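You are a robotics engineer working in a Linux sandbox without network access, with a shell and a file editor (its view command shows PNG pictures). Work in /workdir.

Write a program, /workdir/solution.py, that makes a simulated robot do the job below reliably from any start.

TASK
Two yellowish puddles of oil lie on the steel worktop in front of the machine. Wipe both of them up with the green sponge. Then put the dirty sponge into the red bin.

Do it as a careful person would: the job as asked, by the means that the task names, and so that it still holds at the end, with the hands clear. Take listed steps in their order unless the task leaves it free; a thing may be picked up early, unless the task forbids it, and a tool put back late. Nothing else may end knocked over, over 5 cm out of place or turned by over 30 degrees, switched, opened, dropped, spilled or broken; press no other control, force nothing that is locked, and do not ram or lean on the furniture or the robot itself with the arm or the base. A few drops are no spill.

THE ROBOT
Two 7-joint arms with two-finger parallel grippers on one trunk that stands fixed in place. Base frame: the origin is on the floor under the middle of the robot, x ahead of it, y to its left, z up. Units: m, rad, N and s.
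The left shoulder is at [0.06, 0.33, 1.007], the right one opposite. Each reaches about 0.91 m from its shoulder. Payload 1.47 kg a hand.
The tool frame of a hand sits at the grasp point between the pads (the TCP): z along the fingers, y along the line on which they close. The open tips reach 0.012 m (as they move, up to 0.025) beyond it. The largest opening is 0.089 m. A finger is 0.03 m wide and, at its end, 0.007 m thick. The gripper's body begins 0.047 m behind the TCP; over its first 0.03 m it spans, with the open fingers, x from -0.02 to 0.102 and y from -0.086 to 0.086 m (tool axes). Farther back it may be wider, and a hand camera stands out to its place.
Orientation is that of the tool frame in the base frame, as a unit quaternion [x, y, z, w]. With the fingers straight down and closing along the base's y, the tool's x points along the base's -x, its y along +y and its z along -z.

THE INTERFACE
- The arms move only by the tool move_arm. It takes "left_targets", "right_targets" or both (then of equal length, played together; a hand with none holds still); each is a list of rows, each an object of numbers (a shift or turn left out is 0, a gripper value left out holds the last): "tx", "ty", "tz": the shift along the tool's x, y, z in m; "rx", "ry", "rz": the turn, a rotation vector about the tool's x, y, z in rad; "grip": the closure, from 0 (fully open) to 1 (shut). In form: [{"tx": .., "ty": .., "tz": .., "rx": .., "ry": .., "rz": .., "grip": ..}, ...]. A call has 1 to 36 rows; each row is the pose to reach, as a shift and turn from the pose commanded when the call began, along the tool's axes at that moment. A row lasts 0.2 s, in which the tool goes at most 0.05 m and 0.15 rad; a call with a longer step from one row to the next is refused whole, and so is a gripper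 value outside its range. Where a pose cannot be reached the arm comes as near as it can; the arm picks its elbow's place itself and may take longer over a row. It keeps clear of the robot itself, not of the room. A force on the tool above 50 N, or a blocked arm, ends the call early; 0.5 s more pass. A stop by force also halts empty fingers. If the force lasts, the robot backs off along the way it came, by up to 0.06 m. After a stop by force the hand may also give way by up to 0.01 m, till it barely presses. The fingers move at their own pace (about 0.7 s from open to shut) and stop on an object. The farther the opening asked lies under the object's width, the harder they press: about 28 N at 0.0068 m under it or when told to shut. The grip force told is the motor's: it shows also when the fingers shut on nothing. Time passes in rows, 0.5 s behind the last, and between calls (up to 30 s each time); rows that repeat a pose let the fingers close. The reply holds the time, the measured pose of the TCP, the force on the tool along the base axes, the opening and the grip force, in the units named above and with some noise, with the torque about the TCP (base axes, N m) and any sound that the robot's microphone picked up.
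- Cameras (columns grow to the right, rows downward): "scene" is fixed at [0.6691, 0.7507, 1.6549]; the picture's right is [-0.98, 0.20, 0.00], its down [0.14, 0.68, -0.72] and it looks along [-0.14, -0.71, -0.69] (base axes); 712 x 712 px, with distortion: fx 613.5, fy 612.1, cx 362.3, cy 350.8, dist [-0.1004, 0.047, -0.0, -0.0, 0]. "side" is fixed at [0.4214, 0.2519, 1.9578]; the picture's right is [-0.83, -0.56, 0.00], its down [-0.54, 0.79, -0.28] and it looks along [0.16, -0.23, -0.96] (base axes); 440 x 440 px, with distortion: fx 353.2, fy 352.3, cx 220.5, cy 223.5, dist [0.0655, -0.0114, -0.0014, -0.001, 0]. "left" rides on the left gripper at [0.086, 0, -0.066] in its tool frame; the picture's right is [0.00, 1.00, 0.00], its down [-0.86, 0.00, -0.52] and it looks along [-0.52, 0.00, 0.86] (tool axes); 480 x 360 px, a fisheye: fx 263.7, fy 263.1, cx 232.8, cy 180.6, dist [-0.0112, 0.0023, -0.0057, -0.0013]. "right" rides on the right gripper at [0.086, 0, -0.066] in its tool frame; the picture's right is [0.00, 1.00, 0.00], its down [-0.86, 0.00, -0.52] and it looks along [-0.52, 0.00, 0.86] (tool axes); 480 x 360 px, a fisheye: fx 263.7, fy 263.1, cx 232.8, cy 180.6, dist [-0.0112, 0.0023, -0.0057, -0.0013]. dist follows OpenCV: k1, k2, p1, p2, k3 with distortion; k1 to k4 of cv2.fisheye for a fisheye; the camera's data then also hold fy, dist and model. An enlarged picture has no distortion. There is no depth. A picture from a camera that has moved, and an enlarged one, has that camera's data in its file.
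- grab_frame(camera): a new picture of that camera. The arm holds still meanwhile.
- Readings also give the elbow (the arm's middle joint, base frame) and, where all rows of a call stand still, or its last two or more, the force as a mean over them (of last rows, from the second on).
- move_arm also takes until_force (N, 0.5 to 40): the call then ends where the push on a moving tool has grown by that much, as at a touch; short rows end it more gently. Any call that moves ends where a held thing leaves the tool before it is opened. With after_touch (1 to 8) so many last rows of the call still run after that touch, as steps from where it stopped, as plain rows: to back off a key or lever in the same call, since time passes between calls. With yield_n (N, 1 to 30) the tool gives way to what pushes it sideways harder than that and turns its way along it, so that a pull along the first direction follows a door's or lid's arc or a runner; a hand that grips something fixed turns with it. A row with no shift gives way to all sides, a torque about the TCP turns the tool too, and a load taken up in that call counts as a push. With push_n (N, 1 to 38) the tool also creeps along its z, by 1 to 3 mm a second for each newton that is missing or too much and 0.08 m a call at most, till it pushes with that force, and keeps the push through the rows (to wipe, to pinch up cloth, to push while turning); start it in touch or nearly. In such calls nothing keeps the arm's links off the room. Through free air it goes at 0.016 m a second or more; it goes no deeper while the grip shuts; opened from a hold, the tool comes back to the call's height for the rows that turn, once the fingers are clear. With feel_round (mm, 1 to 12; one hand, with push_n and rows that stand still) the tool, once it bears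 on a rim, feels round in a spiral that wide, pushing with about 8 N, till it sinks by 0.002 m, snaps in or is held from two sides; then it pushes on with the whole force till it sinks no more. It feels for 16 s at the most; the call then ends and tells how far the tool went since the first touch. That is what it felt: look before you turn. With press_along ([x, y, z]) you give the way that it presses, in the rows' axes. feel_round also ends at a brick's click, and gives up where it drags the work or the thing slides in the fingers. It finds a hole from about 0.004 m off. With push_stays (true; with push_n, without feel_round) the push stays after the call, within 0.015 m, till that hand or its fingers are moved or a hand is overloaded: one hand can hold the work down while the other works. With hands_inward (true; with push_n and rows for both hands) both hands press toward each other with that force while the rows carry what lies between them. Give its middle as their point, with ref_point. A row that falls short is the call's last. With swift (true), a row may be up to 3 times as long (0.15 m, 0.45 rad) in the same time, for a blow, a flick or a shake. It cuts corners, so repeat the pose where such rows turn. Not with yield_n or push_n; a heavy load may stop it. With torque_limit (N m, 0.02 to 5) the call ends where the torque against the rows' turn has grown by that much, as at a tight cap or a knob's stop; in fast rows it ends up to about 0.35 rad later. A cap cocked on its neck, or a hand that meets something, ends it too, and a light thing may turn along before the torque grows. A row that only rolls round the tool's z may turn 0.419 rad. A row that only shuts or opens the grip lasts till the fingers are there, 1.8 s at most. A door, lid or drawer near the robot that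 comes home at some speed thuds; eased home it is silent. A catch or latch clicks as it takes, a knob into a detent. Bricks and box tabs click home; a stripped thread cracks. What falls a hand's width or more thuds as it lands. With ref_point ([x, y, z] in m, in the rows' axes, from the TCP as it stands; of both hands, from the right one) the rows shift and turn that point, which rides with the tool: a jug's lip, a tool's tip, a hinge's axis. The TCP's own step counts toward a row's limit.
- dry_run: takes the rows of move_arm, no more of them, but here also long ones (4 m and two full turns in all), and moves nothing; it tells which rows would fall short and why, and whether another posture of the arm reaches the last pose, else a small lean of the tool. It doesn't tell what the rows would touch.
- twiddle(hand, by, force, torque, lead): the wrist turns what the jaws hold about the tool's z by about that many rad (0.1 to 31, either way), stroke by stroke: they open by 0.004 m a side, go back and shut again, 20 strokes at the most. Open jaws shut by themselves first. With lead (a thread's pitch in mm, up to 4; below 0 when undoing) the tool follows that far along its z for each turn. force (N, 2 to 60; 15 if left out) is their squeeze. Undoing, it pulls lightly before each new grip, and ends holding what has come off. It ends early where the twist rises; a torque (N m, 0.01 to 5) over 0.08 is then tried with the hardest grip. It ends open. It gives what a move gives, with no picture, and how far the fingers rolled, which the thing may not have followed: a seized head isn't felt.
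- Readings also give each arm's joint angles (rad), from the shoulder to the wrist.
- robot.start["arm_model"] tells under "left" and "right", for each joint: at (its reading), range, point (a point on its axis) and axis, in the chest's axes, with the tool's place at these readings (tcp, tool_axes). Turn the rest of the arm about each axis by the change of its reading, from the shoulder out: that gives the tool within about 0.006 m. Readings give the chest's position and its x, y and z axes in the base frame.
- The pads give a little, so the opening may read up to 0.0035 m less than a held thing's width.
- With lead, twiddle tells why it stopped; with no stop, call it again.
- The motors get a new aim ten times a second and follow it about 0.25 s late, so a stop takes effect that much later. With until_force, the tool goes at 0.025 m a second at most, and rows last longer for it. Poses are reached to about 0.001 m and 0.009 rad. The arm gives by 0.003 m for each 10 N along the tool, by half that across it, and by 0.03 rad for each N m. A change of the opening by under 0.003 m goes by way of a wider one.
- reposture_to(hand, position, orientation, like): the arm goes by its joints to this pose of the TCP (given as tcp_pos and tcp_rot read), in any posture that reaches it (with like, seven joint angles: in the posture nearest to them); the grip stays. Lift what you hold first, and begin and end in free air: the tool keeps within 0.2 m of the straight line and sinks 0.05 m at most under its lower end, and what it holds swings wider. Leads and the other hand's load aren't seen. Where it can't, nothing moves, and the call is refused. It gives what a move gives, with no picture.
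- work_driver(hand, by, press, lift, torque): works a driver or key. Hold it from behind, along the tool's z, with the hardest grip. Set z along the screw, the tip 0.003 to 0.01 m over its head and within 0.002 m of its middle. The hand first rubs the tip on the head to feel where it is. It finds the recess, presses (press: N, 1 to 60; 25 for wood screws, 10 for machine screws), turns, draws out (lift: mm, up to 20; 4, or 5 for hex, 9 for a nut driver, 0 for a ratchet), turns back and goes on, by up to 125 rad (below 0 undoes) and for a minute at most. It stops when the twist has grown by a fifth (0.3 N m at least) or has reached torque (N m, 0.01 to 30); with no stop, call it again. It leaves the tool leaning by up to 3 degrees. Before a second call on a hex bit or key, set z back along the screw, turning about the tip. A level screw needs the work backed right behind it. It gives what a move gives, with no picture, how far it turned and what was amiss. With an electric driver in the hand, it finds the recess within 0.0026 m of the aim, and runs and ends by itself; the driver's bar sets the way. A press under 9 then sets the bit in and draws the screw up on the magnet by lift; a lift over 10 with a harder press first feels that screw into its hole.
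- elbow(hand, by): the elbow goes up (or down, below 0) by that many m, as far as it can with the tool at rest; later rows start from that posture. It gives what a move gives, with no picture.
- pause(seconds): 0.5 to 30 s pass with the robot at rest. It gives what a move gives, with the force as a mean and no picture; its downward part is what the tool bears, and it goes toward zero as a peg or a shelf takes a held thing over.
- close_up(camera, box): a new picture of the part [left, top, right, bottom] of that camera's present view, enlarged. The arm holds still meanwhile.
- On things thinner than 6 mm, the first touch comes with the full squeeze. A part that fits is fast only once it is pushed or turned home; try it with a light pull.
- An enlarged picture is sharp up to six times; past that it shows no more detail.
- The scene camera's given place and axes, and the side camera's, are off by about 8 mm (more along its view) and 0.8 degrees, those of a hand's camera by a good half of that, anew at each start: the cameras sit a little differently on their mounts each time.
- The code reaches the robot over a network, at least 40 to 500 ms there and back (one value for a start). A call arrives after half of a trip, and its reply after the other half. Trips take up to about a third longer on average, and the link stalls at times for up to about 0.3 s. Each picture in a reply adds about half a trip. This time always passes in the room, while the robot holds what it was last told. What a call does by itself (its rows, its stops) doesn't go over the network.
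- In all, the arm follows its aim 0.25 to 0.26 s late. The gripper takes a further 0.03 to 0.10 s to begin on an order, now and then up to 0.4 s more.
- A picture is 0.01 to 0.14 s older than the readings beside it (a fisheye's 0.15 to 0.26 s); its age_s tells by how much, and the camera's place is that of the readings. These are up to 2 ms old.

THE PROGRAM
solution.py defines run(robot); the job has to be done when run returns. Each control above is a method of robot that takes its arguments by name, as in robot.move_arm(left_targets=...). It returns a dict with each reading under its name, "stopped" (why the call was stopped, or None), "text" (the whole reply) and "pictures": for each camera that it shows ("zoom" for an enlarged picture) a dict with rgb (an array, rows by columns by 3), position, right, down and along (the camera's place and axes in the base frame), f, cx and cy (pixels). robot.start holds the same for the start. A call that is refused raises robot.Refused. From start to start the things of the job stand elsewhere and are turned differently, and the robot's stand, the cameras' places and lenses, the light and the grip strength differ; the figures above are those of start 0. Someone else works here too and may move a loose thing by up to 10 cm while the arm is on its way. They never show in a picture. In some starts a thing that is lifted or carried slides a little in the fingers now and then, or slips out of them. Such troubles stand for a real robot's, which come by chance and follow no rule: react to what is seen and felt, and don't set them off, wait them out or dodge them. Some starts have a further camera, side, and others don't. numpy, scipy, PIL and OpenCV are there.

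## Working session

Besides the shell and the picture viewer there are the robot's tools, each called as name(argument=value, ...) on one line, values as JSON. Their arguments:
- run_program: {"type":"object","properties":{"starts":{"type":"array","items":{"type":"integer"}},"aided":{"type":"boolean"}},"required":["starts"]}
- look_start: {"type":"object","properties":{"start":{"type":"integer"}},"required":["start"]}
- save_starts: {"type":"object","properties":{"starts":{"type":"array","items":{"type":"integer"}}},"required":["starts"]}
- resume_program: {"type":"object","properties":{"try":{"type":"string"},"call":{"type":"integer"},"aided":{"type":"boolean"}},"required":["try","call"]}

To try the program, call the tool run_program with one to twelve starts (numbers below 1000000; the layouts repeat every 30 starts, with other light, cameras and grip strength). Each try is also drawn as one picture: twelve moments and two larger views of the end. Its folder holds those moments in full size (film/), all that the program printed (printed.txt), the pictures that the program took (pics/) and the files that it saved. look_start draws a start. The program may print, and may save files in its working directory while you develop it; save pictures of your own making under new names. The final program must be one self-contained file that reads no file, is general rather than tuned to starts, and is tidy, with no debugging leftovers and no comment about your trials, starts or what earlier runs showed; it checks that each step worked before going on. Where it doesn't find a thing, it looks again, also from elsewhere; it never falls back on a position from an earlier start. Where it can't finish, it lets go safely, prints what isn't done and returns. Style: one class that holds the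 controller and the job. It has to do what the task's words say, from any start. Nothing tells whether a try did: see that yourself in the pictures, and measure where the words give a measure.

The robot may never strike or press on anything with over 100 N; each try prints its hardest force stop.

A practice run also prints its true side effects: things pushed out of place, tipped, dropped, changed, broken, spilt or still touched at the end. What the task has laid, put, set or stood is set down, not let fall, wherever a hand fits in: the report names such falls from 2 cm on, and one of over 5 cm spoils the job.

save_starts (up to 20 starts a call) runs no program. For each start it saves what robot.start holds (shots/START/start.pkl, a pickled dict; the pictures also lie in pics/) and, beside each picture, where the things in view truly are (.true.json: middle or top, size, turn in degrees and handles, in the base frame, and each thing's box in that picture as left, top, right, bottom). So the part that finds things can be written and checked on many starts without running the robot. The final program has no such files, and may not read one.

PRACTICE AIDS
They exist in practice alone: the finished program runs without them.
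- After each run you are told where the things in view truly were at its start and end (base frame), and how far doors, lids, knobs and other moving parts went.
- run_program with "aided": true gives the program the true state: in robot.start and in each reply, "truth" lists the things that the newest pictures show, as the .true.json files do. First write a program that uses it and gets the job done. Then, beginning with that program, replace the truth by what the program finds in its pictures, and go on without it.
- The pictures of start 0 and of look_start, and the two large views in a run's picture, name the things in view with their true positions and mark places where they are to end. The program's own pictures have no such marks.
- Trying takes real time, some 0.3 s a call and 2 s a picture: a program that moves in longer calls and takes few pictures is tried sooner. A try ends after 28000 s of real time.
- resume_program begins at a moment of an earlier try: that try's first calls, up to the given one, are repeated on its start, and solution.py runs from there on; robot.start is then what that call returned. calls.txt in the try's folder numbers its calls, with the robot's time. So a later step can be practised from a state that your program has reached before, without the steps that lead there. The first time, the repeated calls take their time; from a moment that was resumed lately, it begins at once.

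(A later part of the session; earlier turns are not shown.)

View /workdir/m1.png

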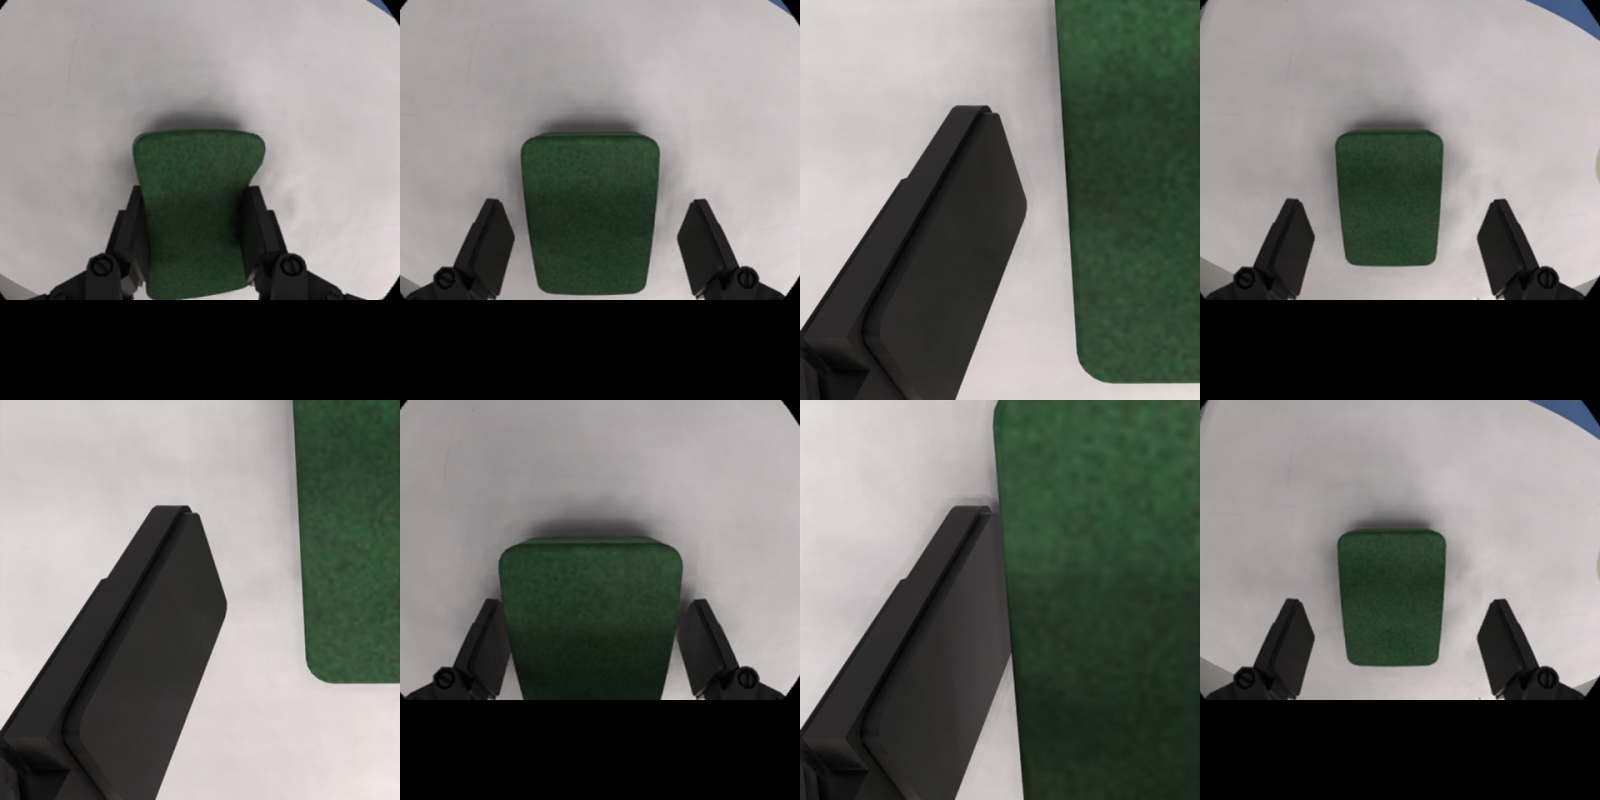

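```bash
cd /workdir; ls; wc -l job.py; cat job.py | sed -n 1,420p
```

```text
base.py
dev.py
e1.py
e2.py
handview.py
job.py
job_old.py
lib.py
m1.png
m2.png
mock.py
mont.py
oil0.py
perc0.py
perc1.py
pics
plan0.py
res_head.py
runs
shots
show.sh
solution.py
start0
t_cal.py
t_cal2.py
t_oil.py
t_plan.py
t_rough.py
782 job.py
"""Wipe the oil off the worktop with the sponge, then set the sponge down in the red bin.

The left arm wipes and lays the sponge down where both arms reach; the right arm takes it to the bin.
A tool pose is [x, y, z, yaw, lean_x, lean_y]: the TCP, the heading of the hand's camera side and
the angles by which the fingers lean from straight down. A thing's place is [x, y, yaw].
A grip is (tilt, offset): the fingers' lean along the sponge and their distance behind its middle.
"""
import cv2
import numpy as np
from scipy.optimize import least_squares
from scipy.spatial import ConvexHull
from scipy.spatial.transform import Rotation

BENCH_HEIGHT = 0.82                  # nominal; refined by touch at every pick
SPONGE = np.array([0.090, 0.060, 0.032])
BIN_RIM = np.array([0.234, 0.149])
BIN_FOOT = np.array([0.220, 0.137])
BIN_MOUTH = np.array([0.210, 0.140])
BIN_HEIGHT = 0.122
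BIN_FLOOR = 0.004
PUDDLES = 2

OPEN, HOLD = 0.089, 0.045            # finger openings; a harder squeeze pinches the foam out
TIP_GAP = 0.004                      # between the worktop and the fingertips as they hold the sponge
HELD_DEPTH = 0.018                   # of the sponge's middle under the TCP
WIPE_GRIP = (np.radians(22), 0.0)
WIPE_FORCE = 5.0
WIPE_LOOPS = 3
CARRY = 0.035
HOVER = 0.09
VIEW_HEIGHT = 0.41
CAMERA = np.array([0.086, 0.0, -0.066])
# How far a survey's unknowns may be off: the thing's place, the camera's shift and turn, the colour edge.
FIT_SPREAD = np.array([0.004, 0.004, 0.05] + [0.004] * 3 + [0.007] * 3 + [0.002])
MAX_STRETCH = 0.638                  # shoulder to wrist, a little short of the straight arm
MAX_ROLL = np.radians(130)           # of the hand, from the arm's own direction
ROW_TIME = 0.2
MAP_CELL = 0.002
ATTEMPTS = 6


class SpongeJob:
    def __init__(self, robot):
        self.robot = robot
        self.state = robot.start
        self.first_pictures = [dict(p, camera=c) for c, p in robot.start["pictures"].items()]
        self.fixed_cameras = [c for c in robot.start["pictures"] if c not in ("left", "right")]
        arms = robot.start["arm_model"]
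        chest = np.array(robot.start["chest position"])
        self.shoulder = {h: chest + arms[h]["point"][0] for h in ("left", "right")}
        self.roll_sign = {h: np.sign(arms[h]["axis"][6][2]) for h in ("left", "right")}
        self.hull = {opening: self.hand_points(opening) for opening in (OPEN, HOLD)}
        self.shape = {"sponge": self.box_points(SPONGE[:2], SPONGE[:2], SPONGE[2]),
                      "bin": self.box_points(BIN_FOOT, BIN_RIM, BIN_HEIGHT)}
        self.mount = {c: np.zeros(6) for c in robot.start["pictures"]}   # corrections of the given poses
        self.top = BENCH_HEIGHT
        self.bin = None
        self.bin_masks = {}          # fixed camera -> where it saw red when the bin was measured
        self.sponge = None           # where it was last seen or felt
        self.puddles = []            # their middles
        self.holder = None           # the hand that has the sponge
        self.grip = None
        self.todo = ["wipe up the oil", "put the sponge into the bin"]

    # ------------------------------------------------------------------ geometry

    @staticmethod
    def wrap(angle):
        return (angle + np.pi) % (2 * np.pi) - np.pi

    @staticmethod
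    def heading(yaw):
        return np.array([np.cos(yaw), np.sin(yaw)])

    @staticmethod
    def apart(a, b):
        return np.hypot(a[0] - b[0], a[1] - b[1])

    @staticmethod
    def axes(poses):
        """Tool axes (as columns) of one pose or of many."""
        poses = np.asarray(poses, float)
        zero = np.zeros_like(poses[..., 3])
        lean = Rotation.from_rotvec(np.stack([poses[..., 5], -poses[..., 4], zero], -1))
        yaw = Rotation.from_rotvec(np.stack([zero, zero, poses[..., 3]], -1))
        return (lean * yaw).as_matrix() * [1, -1, -1]

    def azimuth(self, hand, point):
        away = np.asarray(point)[:2] - self.shoulder[hand][:2]
        return np.arctan2(away[1], away[0])

    def make_pose(self, hand, position, axes, roll=0.0):
        """The pose with these axes; its yaw is counted from the arm's own direction plus roll."""
        along = axes[:, 2]
        sideways = np.hypot(along[0], along[1])
        lean = along[:2] * np.arctan2(sideways, -along[2]) / max(sideways, 1e-9)
        front = Rotation.from_rotvec([-lean[1], lean[0], 0]).apply(axes[:, 0])
        near = self.azimuth(hand, position) + roll
        return np.r_[position, near + self.wrap(np.arctan2(front[1], front[0]) - near), lean]

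    def pose(self, hand):
        axes = Rotation.from_quat(self.state[f"{hand}_tcp_rot"]).as_matrix()
        roll = self.roll_sign[hand] * self.state[f"{hand}_joint angles"][6]
        return self.make_pose(hand, np.array(self.state[f"{hand}_tcp_pos"]), axes, roll)

    def backed(self, pose, distance):
        """The pose drawn back along its fingers."""
        return np.r_[pose[:3] - distance * self.axes(pose)[:, 2], pose[3:]]

    @staticmethod
    def raised(pose, height):
        return np.r_[pose[:2], pose[2] + height, pose[3:]]

    def carried(self, poses, points):
        """Tool-frame points in the base frame, for one pose or for many."""
        poses = np.asarray(poses)
        return points @ np.swapaxes(self.axes(poses), -1, -2) + poses[..., None, :3]

    def wrist(self, hand, poses):
        """The wrist's place when it is turned toward the shoulder."""
        poses = np.asarray(poses)
        along = self.axes(poses)[..., 2]
        flange = poses[..., :3] - 0.247 * along
        inward = self.shoulder[hand] - flange
        inward = inward - (inward * along).sum(-1, keepdims=True) * along
        return flange + 0.076 * inward / np.linalg.norm(inward, axis=-1, keepdims=True)

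    def overreach(self, hand, poses):
        stretch = np.linalg.norm(self.wrist(hand, poses) - self.shoulder[hand], axis=-1)
        return np.maximum(stretch - MAX_STRETCH, 0)

    @staticmethod
    def hand_points(opening):
        """Points along the outer edges of the fingers, knuckles, body, side box and camera."""
        shut = (OPEN - opening) / (OPEN - HOLD)
        finger = np.array([(0.015, 0.052, 0.012), (0.016, 0.059, -0.012), (0.016, 0.068, -0.045)])
        knuckle = np.array([(0.008, 0.074, -0.048), (0.008, 0.087, -0.072), (0.008, 0.086, -0.086)])
        four_times = [finger + shut * np.array([0, -0.022, 0.011]),
                      knuckle + shut * np.array([0, -0.012, 0.019]),
                      np.array([(0.020, 0.050, -0.047), (0.028, 0.048, -0.120), (0.028, 0.028, -0.200)])]
        twice = [np.array([(-0.025, 0.017, -0.085), (-0.060, 0.017, -0.085), (-0.060, 0.017, -0.125),
                           (-0.040, 0.017, -0.200)]),
                 np.array([(0.040, 0.017, -0.118), (0.070, 0.017, -0.080), (0.100, 0.017, -0.062),
                           (0.113, 0.017, -0.084)])]
        edges = twice + four_times + [edge * [-1, 1, 1] for edge in four_times]
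        points = np.vstack([np.linspace(a, b, int(np.linalg.norm(b - a) / 0.011) + 2)
                            for edge in edges for a, b in zip(edge, edge[1:])])
        points = np.unique(points.round(5), axis=0)
        return np.vstack([points, points * [1, -1, 1]])

    @staticmethod
    def box_points(foot, rim, height, radius=0.008):
        """The upper and lower outline of a box with rounded corners."""
        arc = radius * np.array([(np.cos(a), np.sin(a)) for a in np.radians([0, 30, 60, 90])])
        return np.array([(*((size / 2 - radius + point) * sign), z)
                         for size, z in ((foot, 0), (rim, height))
                         for sign in ((1, 1), (1, -1), (-1, 1), (-1, -1)) for point in arc])

    def standing(self, points, place):
        """Points of a thing that stands on the worktop at this place."""
        cos, sin = self.heading(place[2])
        return points @ np.array([[cos, sin, 0], [-sin, cos, 0], [0, 0, 1]]) + [place[0], place[1], self.top]

    @staticmethod
    def held_sponge(tilt, offset):
        """The sponge's corners and mid-edge points in the tool frame, for one grip or for many."""
        tilt, offset = np.asarray(tilt)[..., None], np.asarray(offset)[..., None]
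        grid = np.array([(a, b, c) for a in (-1, 0, 1) for b in (-1, 1) for c in (-1, 1)]) * SPONGE / 2
        ahead, down = grid[:, 0] + offset, grid[:, 2] + HELD_DEPTH
        x, z = ahead * np.cos(tilt) - down * np.sin(tilt), ahead * np.sin(tilt) + down * np.cos(tilt)
        return np.stack([x, np.broadcast_to(grid[:, 1], x.shape), z], -1)

    def tool_points(self, hand):
        if hand == self.holder:
            return np.vstack([self.hull[HOLD], self.held_sponge(*self.grip)])
        return self.hull[OPEN]

    def in_bin_frame(self, points):
        """Distances from the bin's middle along its length and width, and the height over its rim."""
        cos, sin = self.heading(self.bin[2])
        x, y = points[..., 0] - self.bin[0], points[..., 1] - self.bin[1]
        return np.abs(cos * x + sin * y), np.abs(cos * y - sin * x), points[..., 2] - self.top - BIN_HEIGHT

    def gap_outside_bin(self, points):
        length, width, height = self.in_bin_frame(points)
        over = np.stack([length - BIN_RIM[0] / 2, width - BIN_RIM[1] / 2, height], -1)
        return np.linalg.norm(np.maximum(over, 0), axis=-1) + np.minimum(over.max(-1), 0)

    def gap_inside_bin(self, points):
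        length, width, height = self.in_bin_frame(points)
        side = np.minimum(BIN_MOUTH[0] / 2 - length, BIN_MOUTH[1] / 2 - width + 0.03 * np.minimum(height, 0))
        return np.where((side > 0) & (height > 0), np.hypot(side, height), np.maximum(side, height))

    def strain(self, hand, poses, points, clearance):
        """By how much these poses are out of reach, and how much they lack of a clearance from the bin."""
        gap = min(self.gap_outside_bin(self.carried(poses, points)).min(),
                  self.gap_outside_bin(self.wrist(hand, poses)).min() - 0.07)
        return self.overreach(hand, poses).max() + max(clearance - gap, 0)

    # ------------------------------------------------------------------ motion

    def rows(self, hand, poses):
        here = self.pose(hand)
        back = self.axes(here).T
        shifts = (poses[:, :3] - here[:3]) @ back.T
        turns = Rotation.from_matrix(back @ self.axes(poses)).as_rotvec()
        names = ("tx", "ty", "tz", "rx", "ry", "rz")
        return [dict(zip(names, map(float, row))) for row in np.hstack([shifts, turns])]

    @staticmethod
    def interpolate(waypoints, speed):
        poses = []
        for a, b in zip(waypoints, waypoints[1:]):
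            steps = max(np.linalg.norm((b - a)[:3]) / (speed * ROW_TIME), np.linalg.norm((b - a)[3:]) / 0.125)
            poses.extend(np.linspace(a, b, int(steps) + 2)[1:])
        return np.array(poses)

    def move(self, hand, *waypoints, speed=0.2, **options):
        """Go through the waypoints; False if the move was stopped on the way."""
        poses = self.interpolate([self.pose(hand), *waypoints], speed)
        while len(poses):
            turned = np.abs(poses[:35, 3] - poses[0, 3]) > 2.8
            count = turned.argmax() if turned.any() else len(turned)
            rows = self.rows(hand, poses[:count])
            self.state = self.robot.move_arm(**{f"{hand}_targets": rows + rows[-1:]}, **options)
            if self.state["stopped"]:
                return False
            poses = poses[count:]
        return True

    def travel(self, hand, goal):
        """Go to the goal by the lowest way that clears the bin; False if the hand doesn't get there."""
        here = self.pose(hand)
        ways = [[goal]]
        if self.bin is not None:
            for level in self.top + np.array([0.11, 0.18, 0.25]):
                up, over = (self.raised(pose, max(level - pose[2], 0)) for pose in (here, goal))
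                ways += [[up, goal], [over, goal], [up, over, goal]]
            points = self.tool_points(hand)
            ways.sort(key=lambda way: round(self.strain(hand, self.interpolate([here, *way], 0.1), points, 0.02), 3))
        return self.move(hand, *ways[0]) and np.linalg.norm((self.pose(hand) - goal)[:3]) < 0.012

    def lower(self, hand, goal, force=3.0):
        """Go slowly toward the goal; True if something was touched on the way."""
        return not self.move(hand, goal, speed=0.025, until_force=force)

    def set_fingers(self, hand, opening):
        self.state = self.robot.move_arm(**{f"{hand}_targets": [{"grip": 1 - opening / OPEN}]})

    def park(self, hand):
        """Bring the hand in front of its shoulder, clear of the worktop, with its camera outward."""
        goal = np.r_[self.shoulder[hand][:2] * [1, 1.2] + [0.31, 0], self.top + 0.33, 0, 0, 0]
        here = self.pose(hand)
        if abs(here[3]) > MAX_ROLL:
            self.move(hand, np.r_[goal[:3], 0.8 * here[3], 0, 0], goal)
        elif np.abs(here - goal).max() > 0.02:
            self.travel(hand, goal)

    # ------------------------------------------------------------------ seeing

    def picture(self, camera):
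        return dict(self.robot.grab_frame(camera=camera)["pictures"][camera], camera=camera)

    def look(self, hand, target, roll=0.0):
        """A picture of the target from high over the worktop, taken past the fingers."""
        direction = self.azimuth(hand, target)
        outward = self.heading(direction)
        tipped = Rotation.from_euler("y", 22, degrees=True).as_matrix()
        for slant in np.radians(range(5, 55, 5)):
            axes = self.axes([0, 0, 0, direction + roll, *(slant * outward)]) @ tipped
            camera = np.r_[target[:2] - VIEW_HEIGHT * np.tan(slant) * outward, self.top + VIEW_HEIGHT]
            pose = self.make_pose(hand, camera - axes @ CAMERA, axes)
            if not self.overreach(hand, pose):
                break
        self.travel(hand, pose)
        return self.picture(hand)

    def sweep(self, hand):
        """Spots along the worktop on this hand's side, to look at in search of something."""
        x, y = self.shoulder[hand][:2]
        return [np.array([x + 0.6, share * y]) for share in (0.9, 0.0, 1.4)]

    def in_camera(self, picture, points, mount=None):
        mount = self.mount[picture["camera"]] if mount is None else mount
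        frame = np.array([picture["right"], picture["down"], picture["along"]])
        return ((points - picture["position"]) @ frame.T - mount[:3]) @ cv2.Rodrigues(mount[3:])[0]

    def pixels(self, picture, points):
        """Where points of the base frame show in the picture."""
        x, y, z = np.moveaxis(self.in_camera(picture, points), -1, 0)
        k = picture["dist"]
        radius = np.hypot(x, y) + 1e-9
        angle = np.minimum(np.arctan2(radius, z), 1.3)
        if picture["model"] == "fisheye":
            bent = angle * np.polyval([k[3], k[2], k[1], k[0], 1], angle ** 2)
        else:
            flat = np.tan(angle)
            bent = flat * np.polyval([k[4], k[1], k[0], 1], np.minimum(flat, 1) ** 2)
        return np.stack([picture["cx"] + picture["f"] * bent * x / radius,
                         picture["cy"] + picture["fy"] * bent * y / radius], -1)

    @staticmethod
    def rays(picture, pixels):
        """Directions of the pixels in the camera's own axes."""
        lens = np.array([[picture["f"], 0, picture["cx"]], [0, picture["fy"], picture["cy"]], [0, 0, 1]])
        undistort = cv2.fisheye.undistortPoints if picture["model"] == "fisheye" else cv2.undistortPoints
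        flat = undistort(pixels.reshape(-1, 1, 2).astype(float), lens, np.array(picture["dist"], float))[:, 0]
        rays = np.c_[flat, np.ones(len(flat))]
        return rays / np.linalg.norm(rays, axis=1, keepdims=True)

    @staticmethod
    def colour_mask(picture, thing):
        r, g, b = cv2.GaussianBlur(picture["rgb"].astype(np.float32), (0, 0), 0.7).transpose(2, 0, 1)
        if thing == "bin":
            mask = (r > 1.4 * g + 6) & (r > 1.3 * b + 6)
        else:
            mask = (g > 1.17 * r + 3) & (g > 1.12 * b + 3)
        return cv2.morphologyEx(mask.astype(np.uint8), cv2.MORPH_OPEN, np.ones((3, 3)))

    def silhouette(self, picture, points):
        """The part of the picture that a convex body with these corners covers."""
        mask = np.zeros(picture["rgb"].shape[:2], np.uint8)
        corners = self.pixels(picture, points).round().astype(np.int32)
        return cv2.fillConvexPoly(mask, cv2.convexHull(corners), 1)

    def outlines(self, picture, thing):
        """The convex outlines of the blobs of the thing's colour, each on a plane that faces the camera."""
        mask = self.colour_mask(picture, thing)
        for contour in cv2.findContours(mask, cv2.RETR_EXTERNAL, cv2.CHAIN_APPROX_NONE)[0]:
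            if cv2.contourArea(contour) < 120:
                continue
            pixels = contour[:, 0]
            rays = self.rays(picture, pixels)
            frame = Rotation.align_vectors([[0, 0, 1]], [rays.mean(0)])[0].as_matrix()
            facing = rays @ frame.T
            points = facing[:, :2] / facing[:, 2:]
            hull = ConvexHull(points)
            convex = (points @ hull.equations[:, :2].T + hull.equations[:, 2]).max(1) > -2 / picture["f"]
            whole = ((pixels > 1) & (pixels < np.array(mask.shape[::-1]) - 2)).all(1)
            if (convex & whole).sum() > 20:
                points = points[convex & whole]
                yield dict(picture=picture, frame=frame, area=hull.volume,
                           points=points[np.linspace(0, len(points) - 1, 80).astype(int)])

    def compare(self, outline, thing, place, mount=None):
        """How far the outline's points lie outside the thing at this place, and the share of it they enclose."""
        seen = self.in_camera(outline["picture"], self.standing(self.shape[thing], place), mount) @ outline["frame"].T
        flat = seen[:, :2] / np.maximum(seen[:, 2:], 0.01)
        ring = flat[cv2.convexHull(flat.astype(np.float32), returnPoints=False)[:, 0]]
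        normals = (np.roll(ring, -1, 0) - ring)[:, ::-1] * [1, -1]
        area = (ring * normals).sum() / 2
        normals /= np.linalg.norm(normals, axis=1, keepdims=True)
        outside = (outline["points"] @ normals.T - (ring * normals).sum(1)).max(1) + 1 / outline["picture"]["f"]
        return outside * seen[:, 2].mean(), outline["area"] / area

    def sightings(self, thing, picture):
        """The blobs that have the thing's size and shape, each with the place that fits it and a score."""
        size = np.ptp(self.shape[thing], axis=0)
        frame = np.array([picture["right"], picture["down"], picture["along"]])
        for outline in self.outlines(picture, thing):
            sight = outline["frame"][2] @ frame
            distance = (self.top + size[2] / 2 - picture["position"][2]) / min(sight[2], -0.01)
            middle = (picture["position"] + distance * sight)[:2]
            near = min(self.apart(middle, shoulder) for shoulder in self.shoulder.values()) < 1.0
            if not (near and 0.3 < self.compare(outline, thing, [*middle, 0])[1] < 2.5):
                continue
            fits = [least_squares(lambda place: np.arcsinh(self.compare(outline, thing, place)[0] / 0.002),
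                                  [*middle, yaw], x_scale=[0.01, 0.01, 0.2], ftol=1e-3, max_nfev=25)
                    for yaw in np.radians([0, 45, 90, 135])]
            place = min(fits, key=lambda fit: fit.cost).x
            outside, share = self.compare(outline, thing, place)
            score = min(share, 1 / share) - 6 * np.abs(outside).mean() / size[0]
            if score > 0.45:
                yield dict(outline, place=place, score=score)

    def spot(self, thing, pictures, near=None):
        """The sighting that the pictures agree on best, or None."""
        found = [s for picture in pictures for s in self.sightings(thing, picture)
                 if near is None or self.apart(s["place"], near) < 0.2]
        return max(found, default=None, key=lambda a: a["score"] + sum(
            b["score"] for b in found if self.apart(a["place"], b["place"]) < 0.08))

    def locate(self, hand, thing, guess):
        """Sight the thing with the hand's camera; where it isn't seen, look again from elsewhere."""
        def targets():
            if guess is not None:
                yield guess
            from_afar = self.spot(thing, [self.picture(camera) for camera in self.fixed_cameras])
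            if from_afar:
                yield from_afar["place"]
            yield from self.sweep(hand)

        for target in targets():
            seen = self.spot(thing, [self.look(hand, target)], target)
            if seen and self.apart(seen["place"], target) > 0.06:
                seen = self.spot(thing, [self.look(hand, seen["place"])], seen["place"])
            if seen:
                return seen
        raise RuntimeError(f"the {thing} is not to be seen")

    def survey(self, hand, thing, guess):
        """The thing's place from three sides; this also finds how the hand's camera sits on its mount."""
        def misfits(unknowns):
            place, mount, edge_shift = unknowns[:3], unknowns[3:9], unknowns[9]
            return [self.compare(view, thing, place, mount)[0] + edge_shift for view in views]

        def residuals(unknowns):
            return np.r_[0.5 * np.arcsinh(np.hstack(misfits(unknowns)) / 0.001), unknowns[3:] / FIT_SPREAD[3:]]

        for _ in range(3):
            views = [self.locate(hand, thing, guess)]
            guess = views[0]["place"]
            for roll in np.radians([-70, 70]):
                seen = self.spot(thing, [self.look(hand, guess, roll)], guess)
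                views += [seen] if seen else []
            fit = least_squares(residuals, np.r_[guess, self.mount[hand], 0], x_scale=FIT_SPREAD,
                                ftol=1e-4, max_nfev=40).x
            if len(views) > 1 and max(np.median(np.abs(misfit)) for misfit in misfits(fit)) < 0.0015:
                self.mount[hand] = fit[3:9]
                return fit[:3]
```

```bash
cd /workdir; sed -n 420,782p job.py
```

```text
                return fit[:3]
        return self.locate(hand, thing, guess)["place"]

    def measure_bin(self, guess):
        for _ in range(3):
            self.park("right")
            before = [self.picture(camera) for camera in self.fixed_cameras]
            self.bin = guess = self.survey("right", "bin", guess)
            for picture in before:
                red = self.colour_mask(picture, "bin")
                for contour in cv2.findContours(red, cv2.RETR_EXTERNAL, cv2.CHAIN_APPROX_SIMPLE)[0]:
                    cv2.fillConvexPoly(red, cv2.convexHull(contour), 1)
                self.bin_masks[picture["camera"]] = cv2.dilate(red, np.ones((5, 5)))
            if not self.bin_moved():
                break

    def bin_moved(self):
        """Whether a fixed camera sees red beside the place where the bin was measured."""
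        for camera, known in self.bin_masks.items():
            picture = self.picture(camera)
            around = self.silhouette(picture, self.standing(self.shape["bin"] * [2, 2.6, 1], self.bin))
            if (self.colour_mask(picture, "bin") * around > known).sum() > 40:
                return True
        return False

    def oil_patches(self, picture, least_area):
        """Yellowish patches on bare steel, each as an array of points on the worktop."""
        grid = np.moveaxis(np.mgrid[0.35:1.05:MAP_CELL, -0.6:0.6:MAP_CELL], 0, -1)
        source = self.pixels(picture, np.dstack([grid, np.full(grid.shape[:2], self.top)])).astype(np.float32)
        plan = cv2.remap(cv2.GaussianBlur(picture["rgb"], (0, 0), 0.8), source, None, cv2.INTER_LINEAR)
        tints = np.array([[0.5, 0.5, -1], [1, -1, 0], [0, 1, 0]]).T   # log colour -> yellowness, redness, brightness
        colour = cv2.GaussianBlur(np.log(plan + 8.0), (0, 0), 0.8) @ tints
        ground = np.log(cv2.medianBlur(plan, 75) + 8.0)
        yellow, red, bright = np.moveaxis(colour - ground @ tints, -1, 0)
        steel = (np.ptp(ground, axis=2) < 0.25) & (ground.min(2) > np.log(80))
        plain = (np.abs(yellow) < 0.04) & (np.abs(red) < 0.04) & (np.abs(bright) < 0.25)
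        oily = (steel & (yellow > 0.05) & (bright > -0.5) & (np.abs(red) < 0.09)).astype(np.uint8)
        count, labels, stats, _ = cv2.connectedComponentsWithStats(
            cv2.morphologyEx(oily, cv2.MORPH_CLOSE, np.ones((5, 5))))
        patches = []
        for label in range(1, count):
            if stats[label, cv2.CC_STAT_AREA] * MAP_CELL ** 2 < least_area:
                continue
            blob = (labels == label).astype(np.uint8)
            ring = cv2.dilate(blob, np.ones((15, 15))) > cv2.dilate(blob, np.ones((7, 7)))
            if plain[ring].mean() > 0.55:
                contrast = np.median(colour[blob > 0], axis=0) - np.median(colour[ring & plain], axis=0)
                if np.all((contrast > [0.055, -0.06, -0.4]) & (contrast < [0.4, 0.03, -0.01])):
                    patches.append(grid[blob > 0])
        return sorted(patches, key=len, reverse=True)

    def find_puddles(self):
        """The puddles as the right hand sees them from above, the leftmost first."""
        rough = [patch.mean(0) for picture in self.first_pictures for patch in self.oil_patches(picture, 8e-4)]
        views = [(np.median(rough, axis=0), roll) for roll in np.radians([0, -50])] if rough else []
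        found = []
        for target, roll in views + [(target, 0.0) for target in self.sweep("right")[1::-1]]:
            for patch in self.oil_patches(self.look("right", target, roll), 8e-4):
                if all(self.apart(patch.mean(0), other.mean(0)) > 0.05 for other in found):
                    found.append(patch)
            if len(found) >= PUDDLES:
                break
        if not found:
            raise RuntimeError("no oil is to be seen")
        if len(found) < PUDDLES:
            self.todo.append("find the second puddle")
        self.puddles = [patch.mean(0) for patch in found]
        return sorted(found, key=lambda patch: -patch[:, 1].mean())

    def oil_left(self):
        """What oil the right hand still sees in and around the puddles' places."""
        patches = self.oil_patches(self.look("right", np.mean(self.puddles, axis=0)), 3e-5)
        return [patch for patch in patches if min(self.apart(patch.mean(0), p) for p in self.puddles) < 0.12]

    def overlap_with_grip(self, hand):
        """How well the green in the hand's picture matches the sponge as it should sit in the fingers."""
        picture = self.picture(hand)
        expected = self.silhouette(picture, self.carried(self.pose(hand), self.held_sponge(*self.grip)))
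        green = self.colour_mask(picture, "sponge") & cv2.dilate(expected, np.ones((61, 61)))
        return (green & expected).sum() / (green | expected).sum()

    def sponge_is_in_bin(self):
        """Whether the right hand sees the sponge on the bin's floor."""
        picture = self.look("right", self.bin)
        mouth = self.silhouette(picture, self.standing(self.shape["bin"][16:], self.bin))
        whole = self.silhouette(picture, self.standing(self.shape["sponge"], self.bin)).sum()
        green = self.colour_mask(picture, "sponge")
        return 0.3 * whole < (green & mouth).sum() < 1.6 * whole

    # ------------------------------------------------------------------ planning

    def grip_pose(self, hand, place, grip, roll=0.0):
        """The pose in which the hand has this grip on the sponge as it lies at this place."""
        axes = Rotation.from_euler("ZXY", [place[2], np.pi + roll, grip[0]]).as_matrix()
        depth = -min((self.hull[opening] @ axes[2]).min() for opening in (OPEN, HOLD))
        position = np.r_[place[:2] - grip[1] * self.heading(place[2]), self.top + TIP_GAP + depth]
        return self.make_pose(hand, position, axes)

    def plan_grasp(self, hand, place, grip):
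        """The pose that takes the sponge across its width, and its sideways roll; None where there is none."""
        options = []
        for yaw in (place[2], place[2] + np.pi):
            twist = self.wrap(yaw - self.azimuth(hand, place))
            for roll in np.radians(range(-24, 25, 3)):
                pose = self.grip_pose(hand, np.r_[place[:2], yaw], grip, roll)
                way = [self.raised(pose, -0.015), self.raised(pose, CARRY), self.backed(pose, HOVER)]
                if abs(twist) < MAX_ROLL and not self.strain(hand, way, self.hull[OPEN], 0.008):
                    options.append((abs(roll) + 0.01 * abs(twist - 0.5), pose, roll))
        return min(options, key=lambda option: option[0])[1:] if options else None

    def plan_wipe(self, patch):
        """The landing pose and the corners of a loop that carries the sponge over the whole patch."""
        points, options = self.tool_points("left"), []
        for twist in np.radians(range(-90, 91, 10)):
            yaw = self.azimuth("left", patch.mean(0)) + twist
            frame = np.array([self.heading(yaw), self.heading(yaw + np.pi / 2)])
            low, high = (patch @ frame.T).min(0), (patch @ frame.T).max(0)
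            middle = self.grip_pose("left", np.r_[(low + high) / 2 @ frame, yaw], self.grip)
            for share in (1.0, 0.7, 0.45, 0.25):
                swing = np.maximum((high - low - SPONGE[:2]) / 2 + share * np.array([0.02, 0.03]), 0.008 * share)
                loop = [middle + np.r_[swing * sign @ frame, 0, 0, 0, 0] for sign in ((1, 1), (1, -1), (-1, -1), (-1, 1))]
                strain = self.strain("left", loop, points, 0.012)
                options.append((100 * strain - share + 0.1 * abs(twist), strain, middle, loop))
        _, strain, middle, loop = min(options, key=lambda option: option[0])
        if strain > 0.012:
            raise RuntimeError("the sponge cannot be brought to the oil")
        return middle, loop

    def resting_place(self):
        """A place beside the puddles, on the left arm's side, that leaves the view of them free."""
        spot = np.mean(self.puddles, axis=0) + [0, 0.3]
        return np.r_[spot, self.azimuth("left", spot)]

    def passing_place(self, grip):
        """A place among the wiped puddles where the left hand can leave the sponge and the right can take it."""
        near, far = (pick(self.puddles, key=lambda puddle: puddle[1]) for pick in (min, max))
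        options = []
        for share in (0.0, 0.25, 0.5):
            for aside in (0.0, 0.03, 0.06, 0.09, 0.12, 0.15):
                for yaw in np.radians([0, -20, 20, 40]):
                    place = np.r_[near + share * (far - near) + [0, aside], yaw]
                    poses = [(h, self.grip_pose(h, place, g)) for h, g in (("left", WIPE_GRIP), ("right", grip))]
                    strain = sum(self.strain(h, [pose, self.backed(pose, HOVER)], self.hull[OPEN], 0.04)
                                 for h, pose in poses)
                    options.append((100 * strain + self.apart(place, self.shoulder["right"]) + 0.02 * abs(yaw), place))
        return min(options, key=lambda option: option[0])[1]

    def placement_cost(self, plans):
        """Plans hold a pose in the bin, a grip and the slant of the way in. Gives their costs and entry poses."""
        poses, tilt, offset, slant = plans[:, :6], plans[:, 6], plans[:, 7], plans[:, 8]
        hand = self.carried(poses, self.hull[OPEN])
        sponge = self.carried(poses, self.held_sponge(tilt, offset))
        out = np.c_[-poses[:, 4:] * slant[:, None], np.ones(len(plans))]
        way = out * (self.top + BIN_HEIGHT + 0.016 - sponge[..., 2].min(1))[:, None]
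        entries = poses + np.c_[way, np.zeros_like(way)]
        hand_gap = np.min([self.gap_inside_bin(hand + out[:, None] * rise).min(1)
                           for rise in (0, 0.02, 0.045, 0.075)], axis=0)
        sponge_gap = np.min([self.gap_inside_bin(sponge + way[:, None] * share).min(1)
                             for share in np.linspace(0, 0.9, 10)], axis=0)
        floor_gap = np.minimum(sponge[..., 2].min(1), hand[..., 2].min(1) - 0.003) - self.top - BIN_FLOOR
        drop = sponge[..., 2].mean(1) - self.top - BIN_FLOOR - SPONGE[2] / 2
        twist = np.abs(poses[:, 3] - self.azimuth("right", self.bin))
        rub = np.abs((self.axes(poses)[:, :, 1] * out).sum(1))
        self.info = dict(drop=drop, hand=hand_gap, sponge=sponge_gap, floor=floor_gap, rub=rub, roll=self.axes(poses)[:, 2, 1], over=np.maximum(self.overreach("right", poses), self.overreach("right", entries)))
        lack = np.maximum([0.006 - hand_gap, 0.006 - sponge_gap, -floor_gap], 0).sum(0)
        cost = (drop + 5 * lack + 10 * np.maximum(self.overreach("right", poses), self.overreach("right", entries))
                + np.maximum(twist - MAX_ROLL, 0) + 0.0005 * twist + 0.004 * np.abs(tilt - WIPE_GRIP[0])
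                + 0.1 * np.abs(offset) + 0.02 * rub - 0.1 * np.minimum(np.minimum(hand_gap, sponge_gap), 0.02))
        return cost, entries

    def plan_placement(self):
        """The grip, the entry pose and the pose that sets the sponge lowest in the bin (cross-entropy search)."""
        random = np.random.default_rng(0)
        low = [0, -1, 0, -np.inf, -1, -1, 0.15, -0.02, 0]
        high = [2, 1, 2, np.inf, 1, 1, 0.75, 0.02, 1.3]
        direction = self.azimuth("right", self.bin)
        plans = []
        for twist in sorted(self.wrap(self.bin[2] + np.arange(4) * np.pi / 2 - direction), key=abs)[:3]:
            mean = np.r_[self.bin[:2], self.top + 0.06, direction + twist, 0.2 * self.heading(direction), 0.35, 0, 0.5]
            spread = np.diag(np.array([0.03, 0.03, 0.015, 0.3, 0.2, 0.2, 0.2, 0.01, 0.3]) ** 2)
            for _ in range(45):
                tried = np.clip(random.multivariate_normal(mean, spread, 120), low, high)
                best = tried[np.argsort(self.placement_cost(tried)[0])[:20]]
                spread = 0.6 * spread + 0.4 * (best - mean).T @ (best - mean) / len(best)
                mean = best.mean(0)
            plans.append(mean)
        costs, entries = self.placement_cost(np.array(plans))
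        plan = plans[costs.argmin()]
        self.info = {k: round(float(v[costs.argmin()]), 3) for k, v in self.info.items()}, costs.round(3)
        return tuple(plan[6:8]), entries[costs.argmin()], plan[:6]

    # ------------------------------------------------------------------ handling the sponge

    def holds(self, hand):
        """Whether the fingers press on the sponge. If it has slipped out, note where and open them."""
        if self.holder == hand and self.state[f"{hand}_grasp_force"] < 2.5:
            self.holder, self.sponge = None, self.pose(hand)[[0, 1, 3]]
            self.set_fingers(hand, OPEN)
        return self.holder == hand

    def holds_well(self, hand):
        return self.holds(hand) and self.overlap_with_grip(hand) > 0.5

    def pick(self, hand, grip):
        """One try at lifting the sponge from where it lies; True if it then sits squarely in the fingers."""
        for _ in range(3):
            grasp = self.plan_grasp(hand, self.sponge, grip)
            if not (grasp and self.travel(hand, self.backed(grasp[0], HOVER))):
                return False
            aimed, seen = self.sponge, self.spot("sponge", [self.picture(hand)], self.sponge)
            if not seen:
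                return False
            self.sponge = seen["place"]
            if self.apart(self.sponge, aimed) < 0.015 and abs(np.sin(self.sponge[2] - aimed[2])) < 0.2:
                break
        grasp = self.plan_grasp(hand, self.sponge, grip)
        if not grasp:
            return False
        pose, roll = grasp
        self.move(hand, self.raised(pose, CARRY))
        touched = self.lower(hand, self.raised(pose, -0.028))
        rise = self.carried(self.pose(hand), self.hull[OPEN])[:, 2].min() - self.top
        if not touched or abs(rise) > 0.01:
            self.move(hand, self.raised(pose, CARRY), self.backed(pose, HOVER))
            return False
        self.top += rise
        self.move(hand, self.raised(pose, rise), speed=0.05)
        self.set_fingers(hand, HOLD)
        self.holder, self.grip = hand, grip
        self.move(hand, self.raised(pose, rise + CARRY), speed=0.06)
        return self.holds_well(hand) and abs(roll) < np.radians(7)

    def lay_down(self, place):
        """Set the held sponge down on the worktop and draw the hand back."""
        hand = self.holder
        pose = self.grip_pose(hand, place, self.grip)
        self.travel(hand, self.raised(pose, CARRY))
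        if self.holds(hand):
            self.lower(hand, self.raised(pose, -TIP_GAP), force=2.5)
            self.set_fingers(hand, OPEN)
            self.holder, self.sponge = None, self.pose(hand)[[0, 1, 3]]
        self.move(hand, self.raised(self.pose(hand), 0.05))

    def take_for_wiping(self):
        """See to it that the left hand has the sponge squarely."""
        if self.holds_well("left"):
            return
        for attempt in range(ATTEMPTS):
            if self.holder:
                self.lay_down(self.resting_place())
            self.park("right")
            if self.mount["left"].any():
                self.sponge = self.locate("left", "sponge", self.sponge)["place"]
            else:
                self.sponge = self.survey("left", "sponge", self.sponge)
            if self.pick("left", WIPE_GRIP):
                return
        raise RuntimeError("the sponge could not be picked up")

    def withdraw(self):
        """Take the left hand away from the puddles."""
        if self.holds("left"):
            self.travel("left", self.raised(self.grip_pose("left", self.resting_place(), self.grip), CARRY))
        if not self.holds("left"):
            self.park("left")

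    def rub(self, patch):
        """One try at wiping the patch; True if the sponge bore on the worktop all the way."""
        middle, loop = self.plan_wipe(patch)
        if not (self.travel("left", self.raised(middle, CARRY)) and self.holds("left")):
            return False
        done = self.lower("left", self.raised(middle, -TIP_GAP), force=2.5) and self.holds("left")
        for _ in range(WIPE_LOOPS):
            if done:
                here = self.pose("left")
                corners = [self.raised(corner, here[2] - corner[2]) for corner in loop + loop[:1]]
                done = self.move("left", *corners, speed=0.05, push_n=WIPE_FORCE,
                                 press_along=[float(v) for v in -self.axes(here)[2]]) and self.holds("left")
        self.move("left", self.raised(self.pose("left"), CARRY), speed=0.06)
        return done and self.holds("left")

    def wipe(self, patch):
        for _ in range(ATTEMPTS):
            self.take_for_wiping()
            if self.bin_moved():
                self.withdraw()
                self.measure_bin(self.bin)
            self.park("right")
            if self.holds("left") and self.rub(patch):
                return
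        raise RuntimeError("the sponge would not stay in the hand")

    def set_into_bin(self, entry, goal):
        """One try at setting the held sponge on the bin's floor."""
        if not (self.travel("right", entry) and self.holds_well("right")) or self.bin_moved():
            return
        self.lower("right", self.raised(goal, -0.003), force=4.0)
        if self.pose("right")[2] < goal[2] + 0.015 or self.state["right_grasp_force"] < 2.5:
            self.set_fingers("right", OPEN)
            self.holder, self.sponge = None, goal[[0, 1, 3]]
        self.move("right", entry, speed=0.08)

    # ------------------------------------------------------------------ the job

    def wipe_up_oil(self):
        patches = self.find_puddles()
        for _ in range(4):
            for patch in patches:
                self.wipe(patch)
            self.withdraw()
            patches = self.oil_left()
            if not patches:
                self.todo.remove("wipe up the oil")
                return

    def put_sponge_in_bin(self):
        grip, entry, goal = self.plan_placement()
        for attempt in range(ATTEMPTS):
            if self.holds("left"):
                self.park("right")
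                self.lay_down(self.passing_place(grip))
            elif self.holds("right"):
                self.lay_down(self.passing_place(grip))
            self.park("left")
            if attempt or self.bin_moved():
                self.measure_bin(self.bin)
                grip, entry, goal = self.plan_placement()
            self.sponge = self.locate("right", "sponge", self.sponge)["place"]
            if not self.plan_grasp("right", self.sponge, grip):
                self.take_for_wiping()
            elif self.pick("right", grip):
                self.set_into_bin(entry, goal)
            if not self.holds("right") and not self.holder and self.sponge_is_in_bin():
                self.todo.remove("put the sponge into the bin")
                return

    def clear_hands(self):
        """Lay down what is still held and bring both hands away from the worktop."""
        if self.holder and self.holds(self.holder):
            self.park("left" if self.holder == "right" else "right")
            self.lay_down(self.passing_place(self.grip))
        self.park("right")
        self.park("left")

    def run(self):
        try:
            rough = {thing: self.spot(thing, self.first_pictures) for thing in self.shape}
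            self.sponge = rough["sponge"] and rough["sponge"]["place"]
            self.park("left")
            self.measure_bin(rough["bin"] and rough["bin"]["place"])
            self.wipe_up_oil()
            self.put_sponge_in_bin()
        except (RuntimeError, self.robot.Refused) as trouble:
            print(f"Stopped: {trouble}")
        try:
            self.clear_hands()
        except self.robot.Refused as trouble:
            self.todo.append(f"clear the hands ({trouble})")
        print("Not done: " + "; ".join(self.todo) if self.todo else "Done: the oil is wiped up, the sponge is in the bin.")


def run(robot):
    SpongeJob(robot).run()
```

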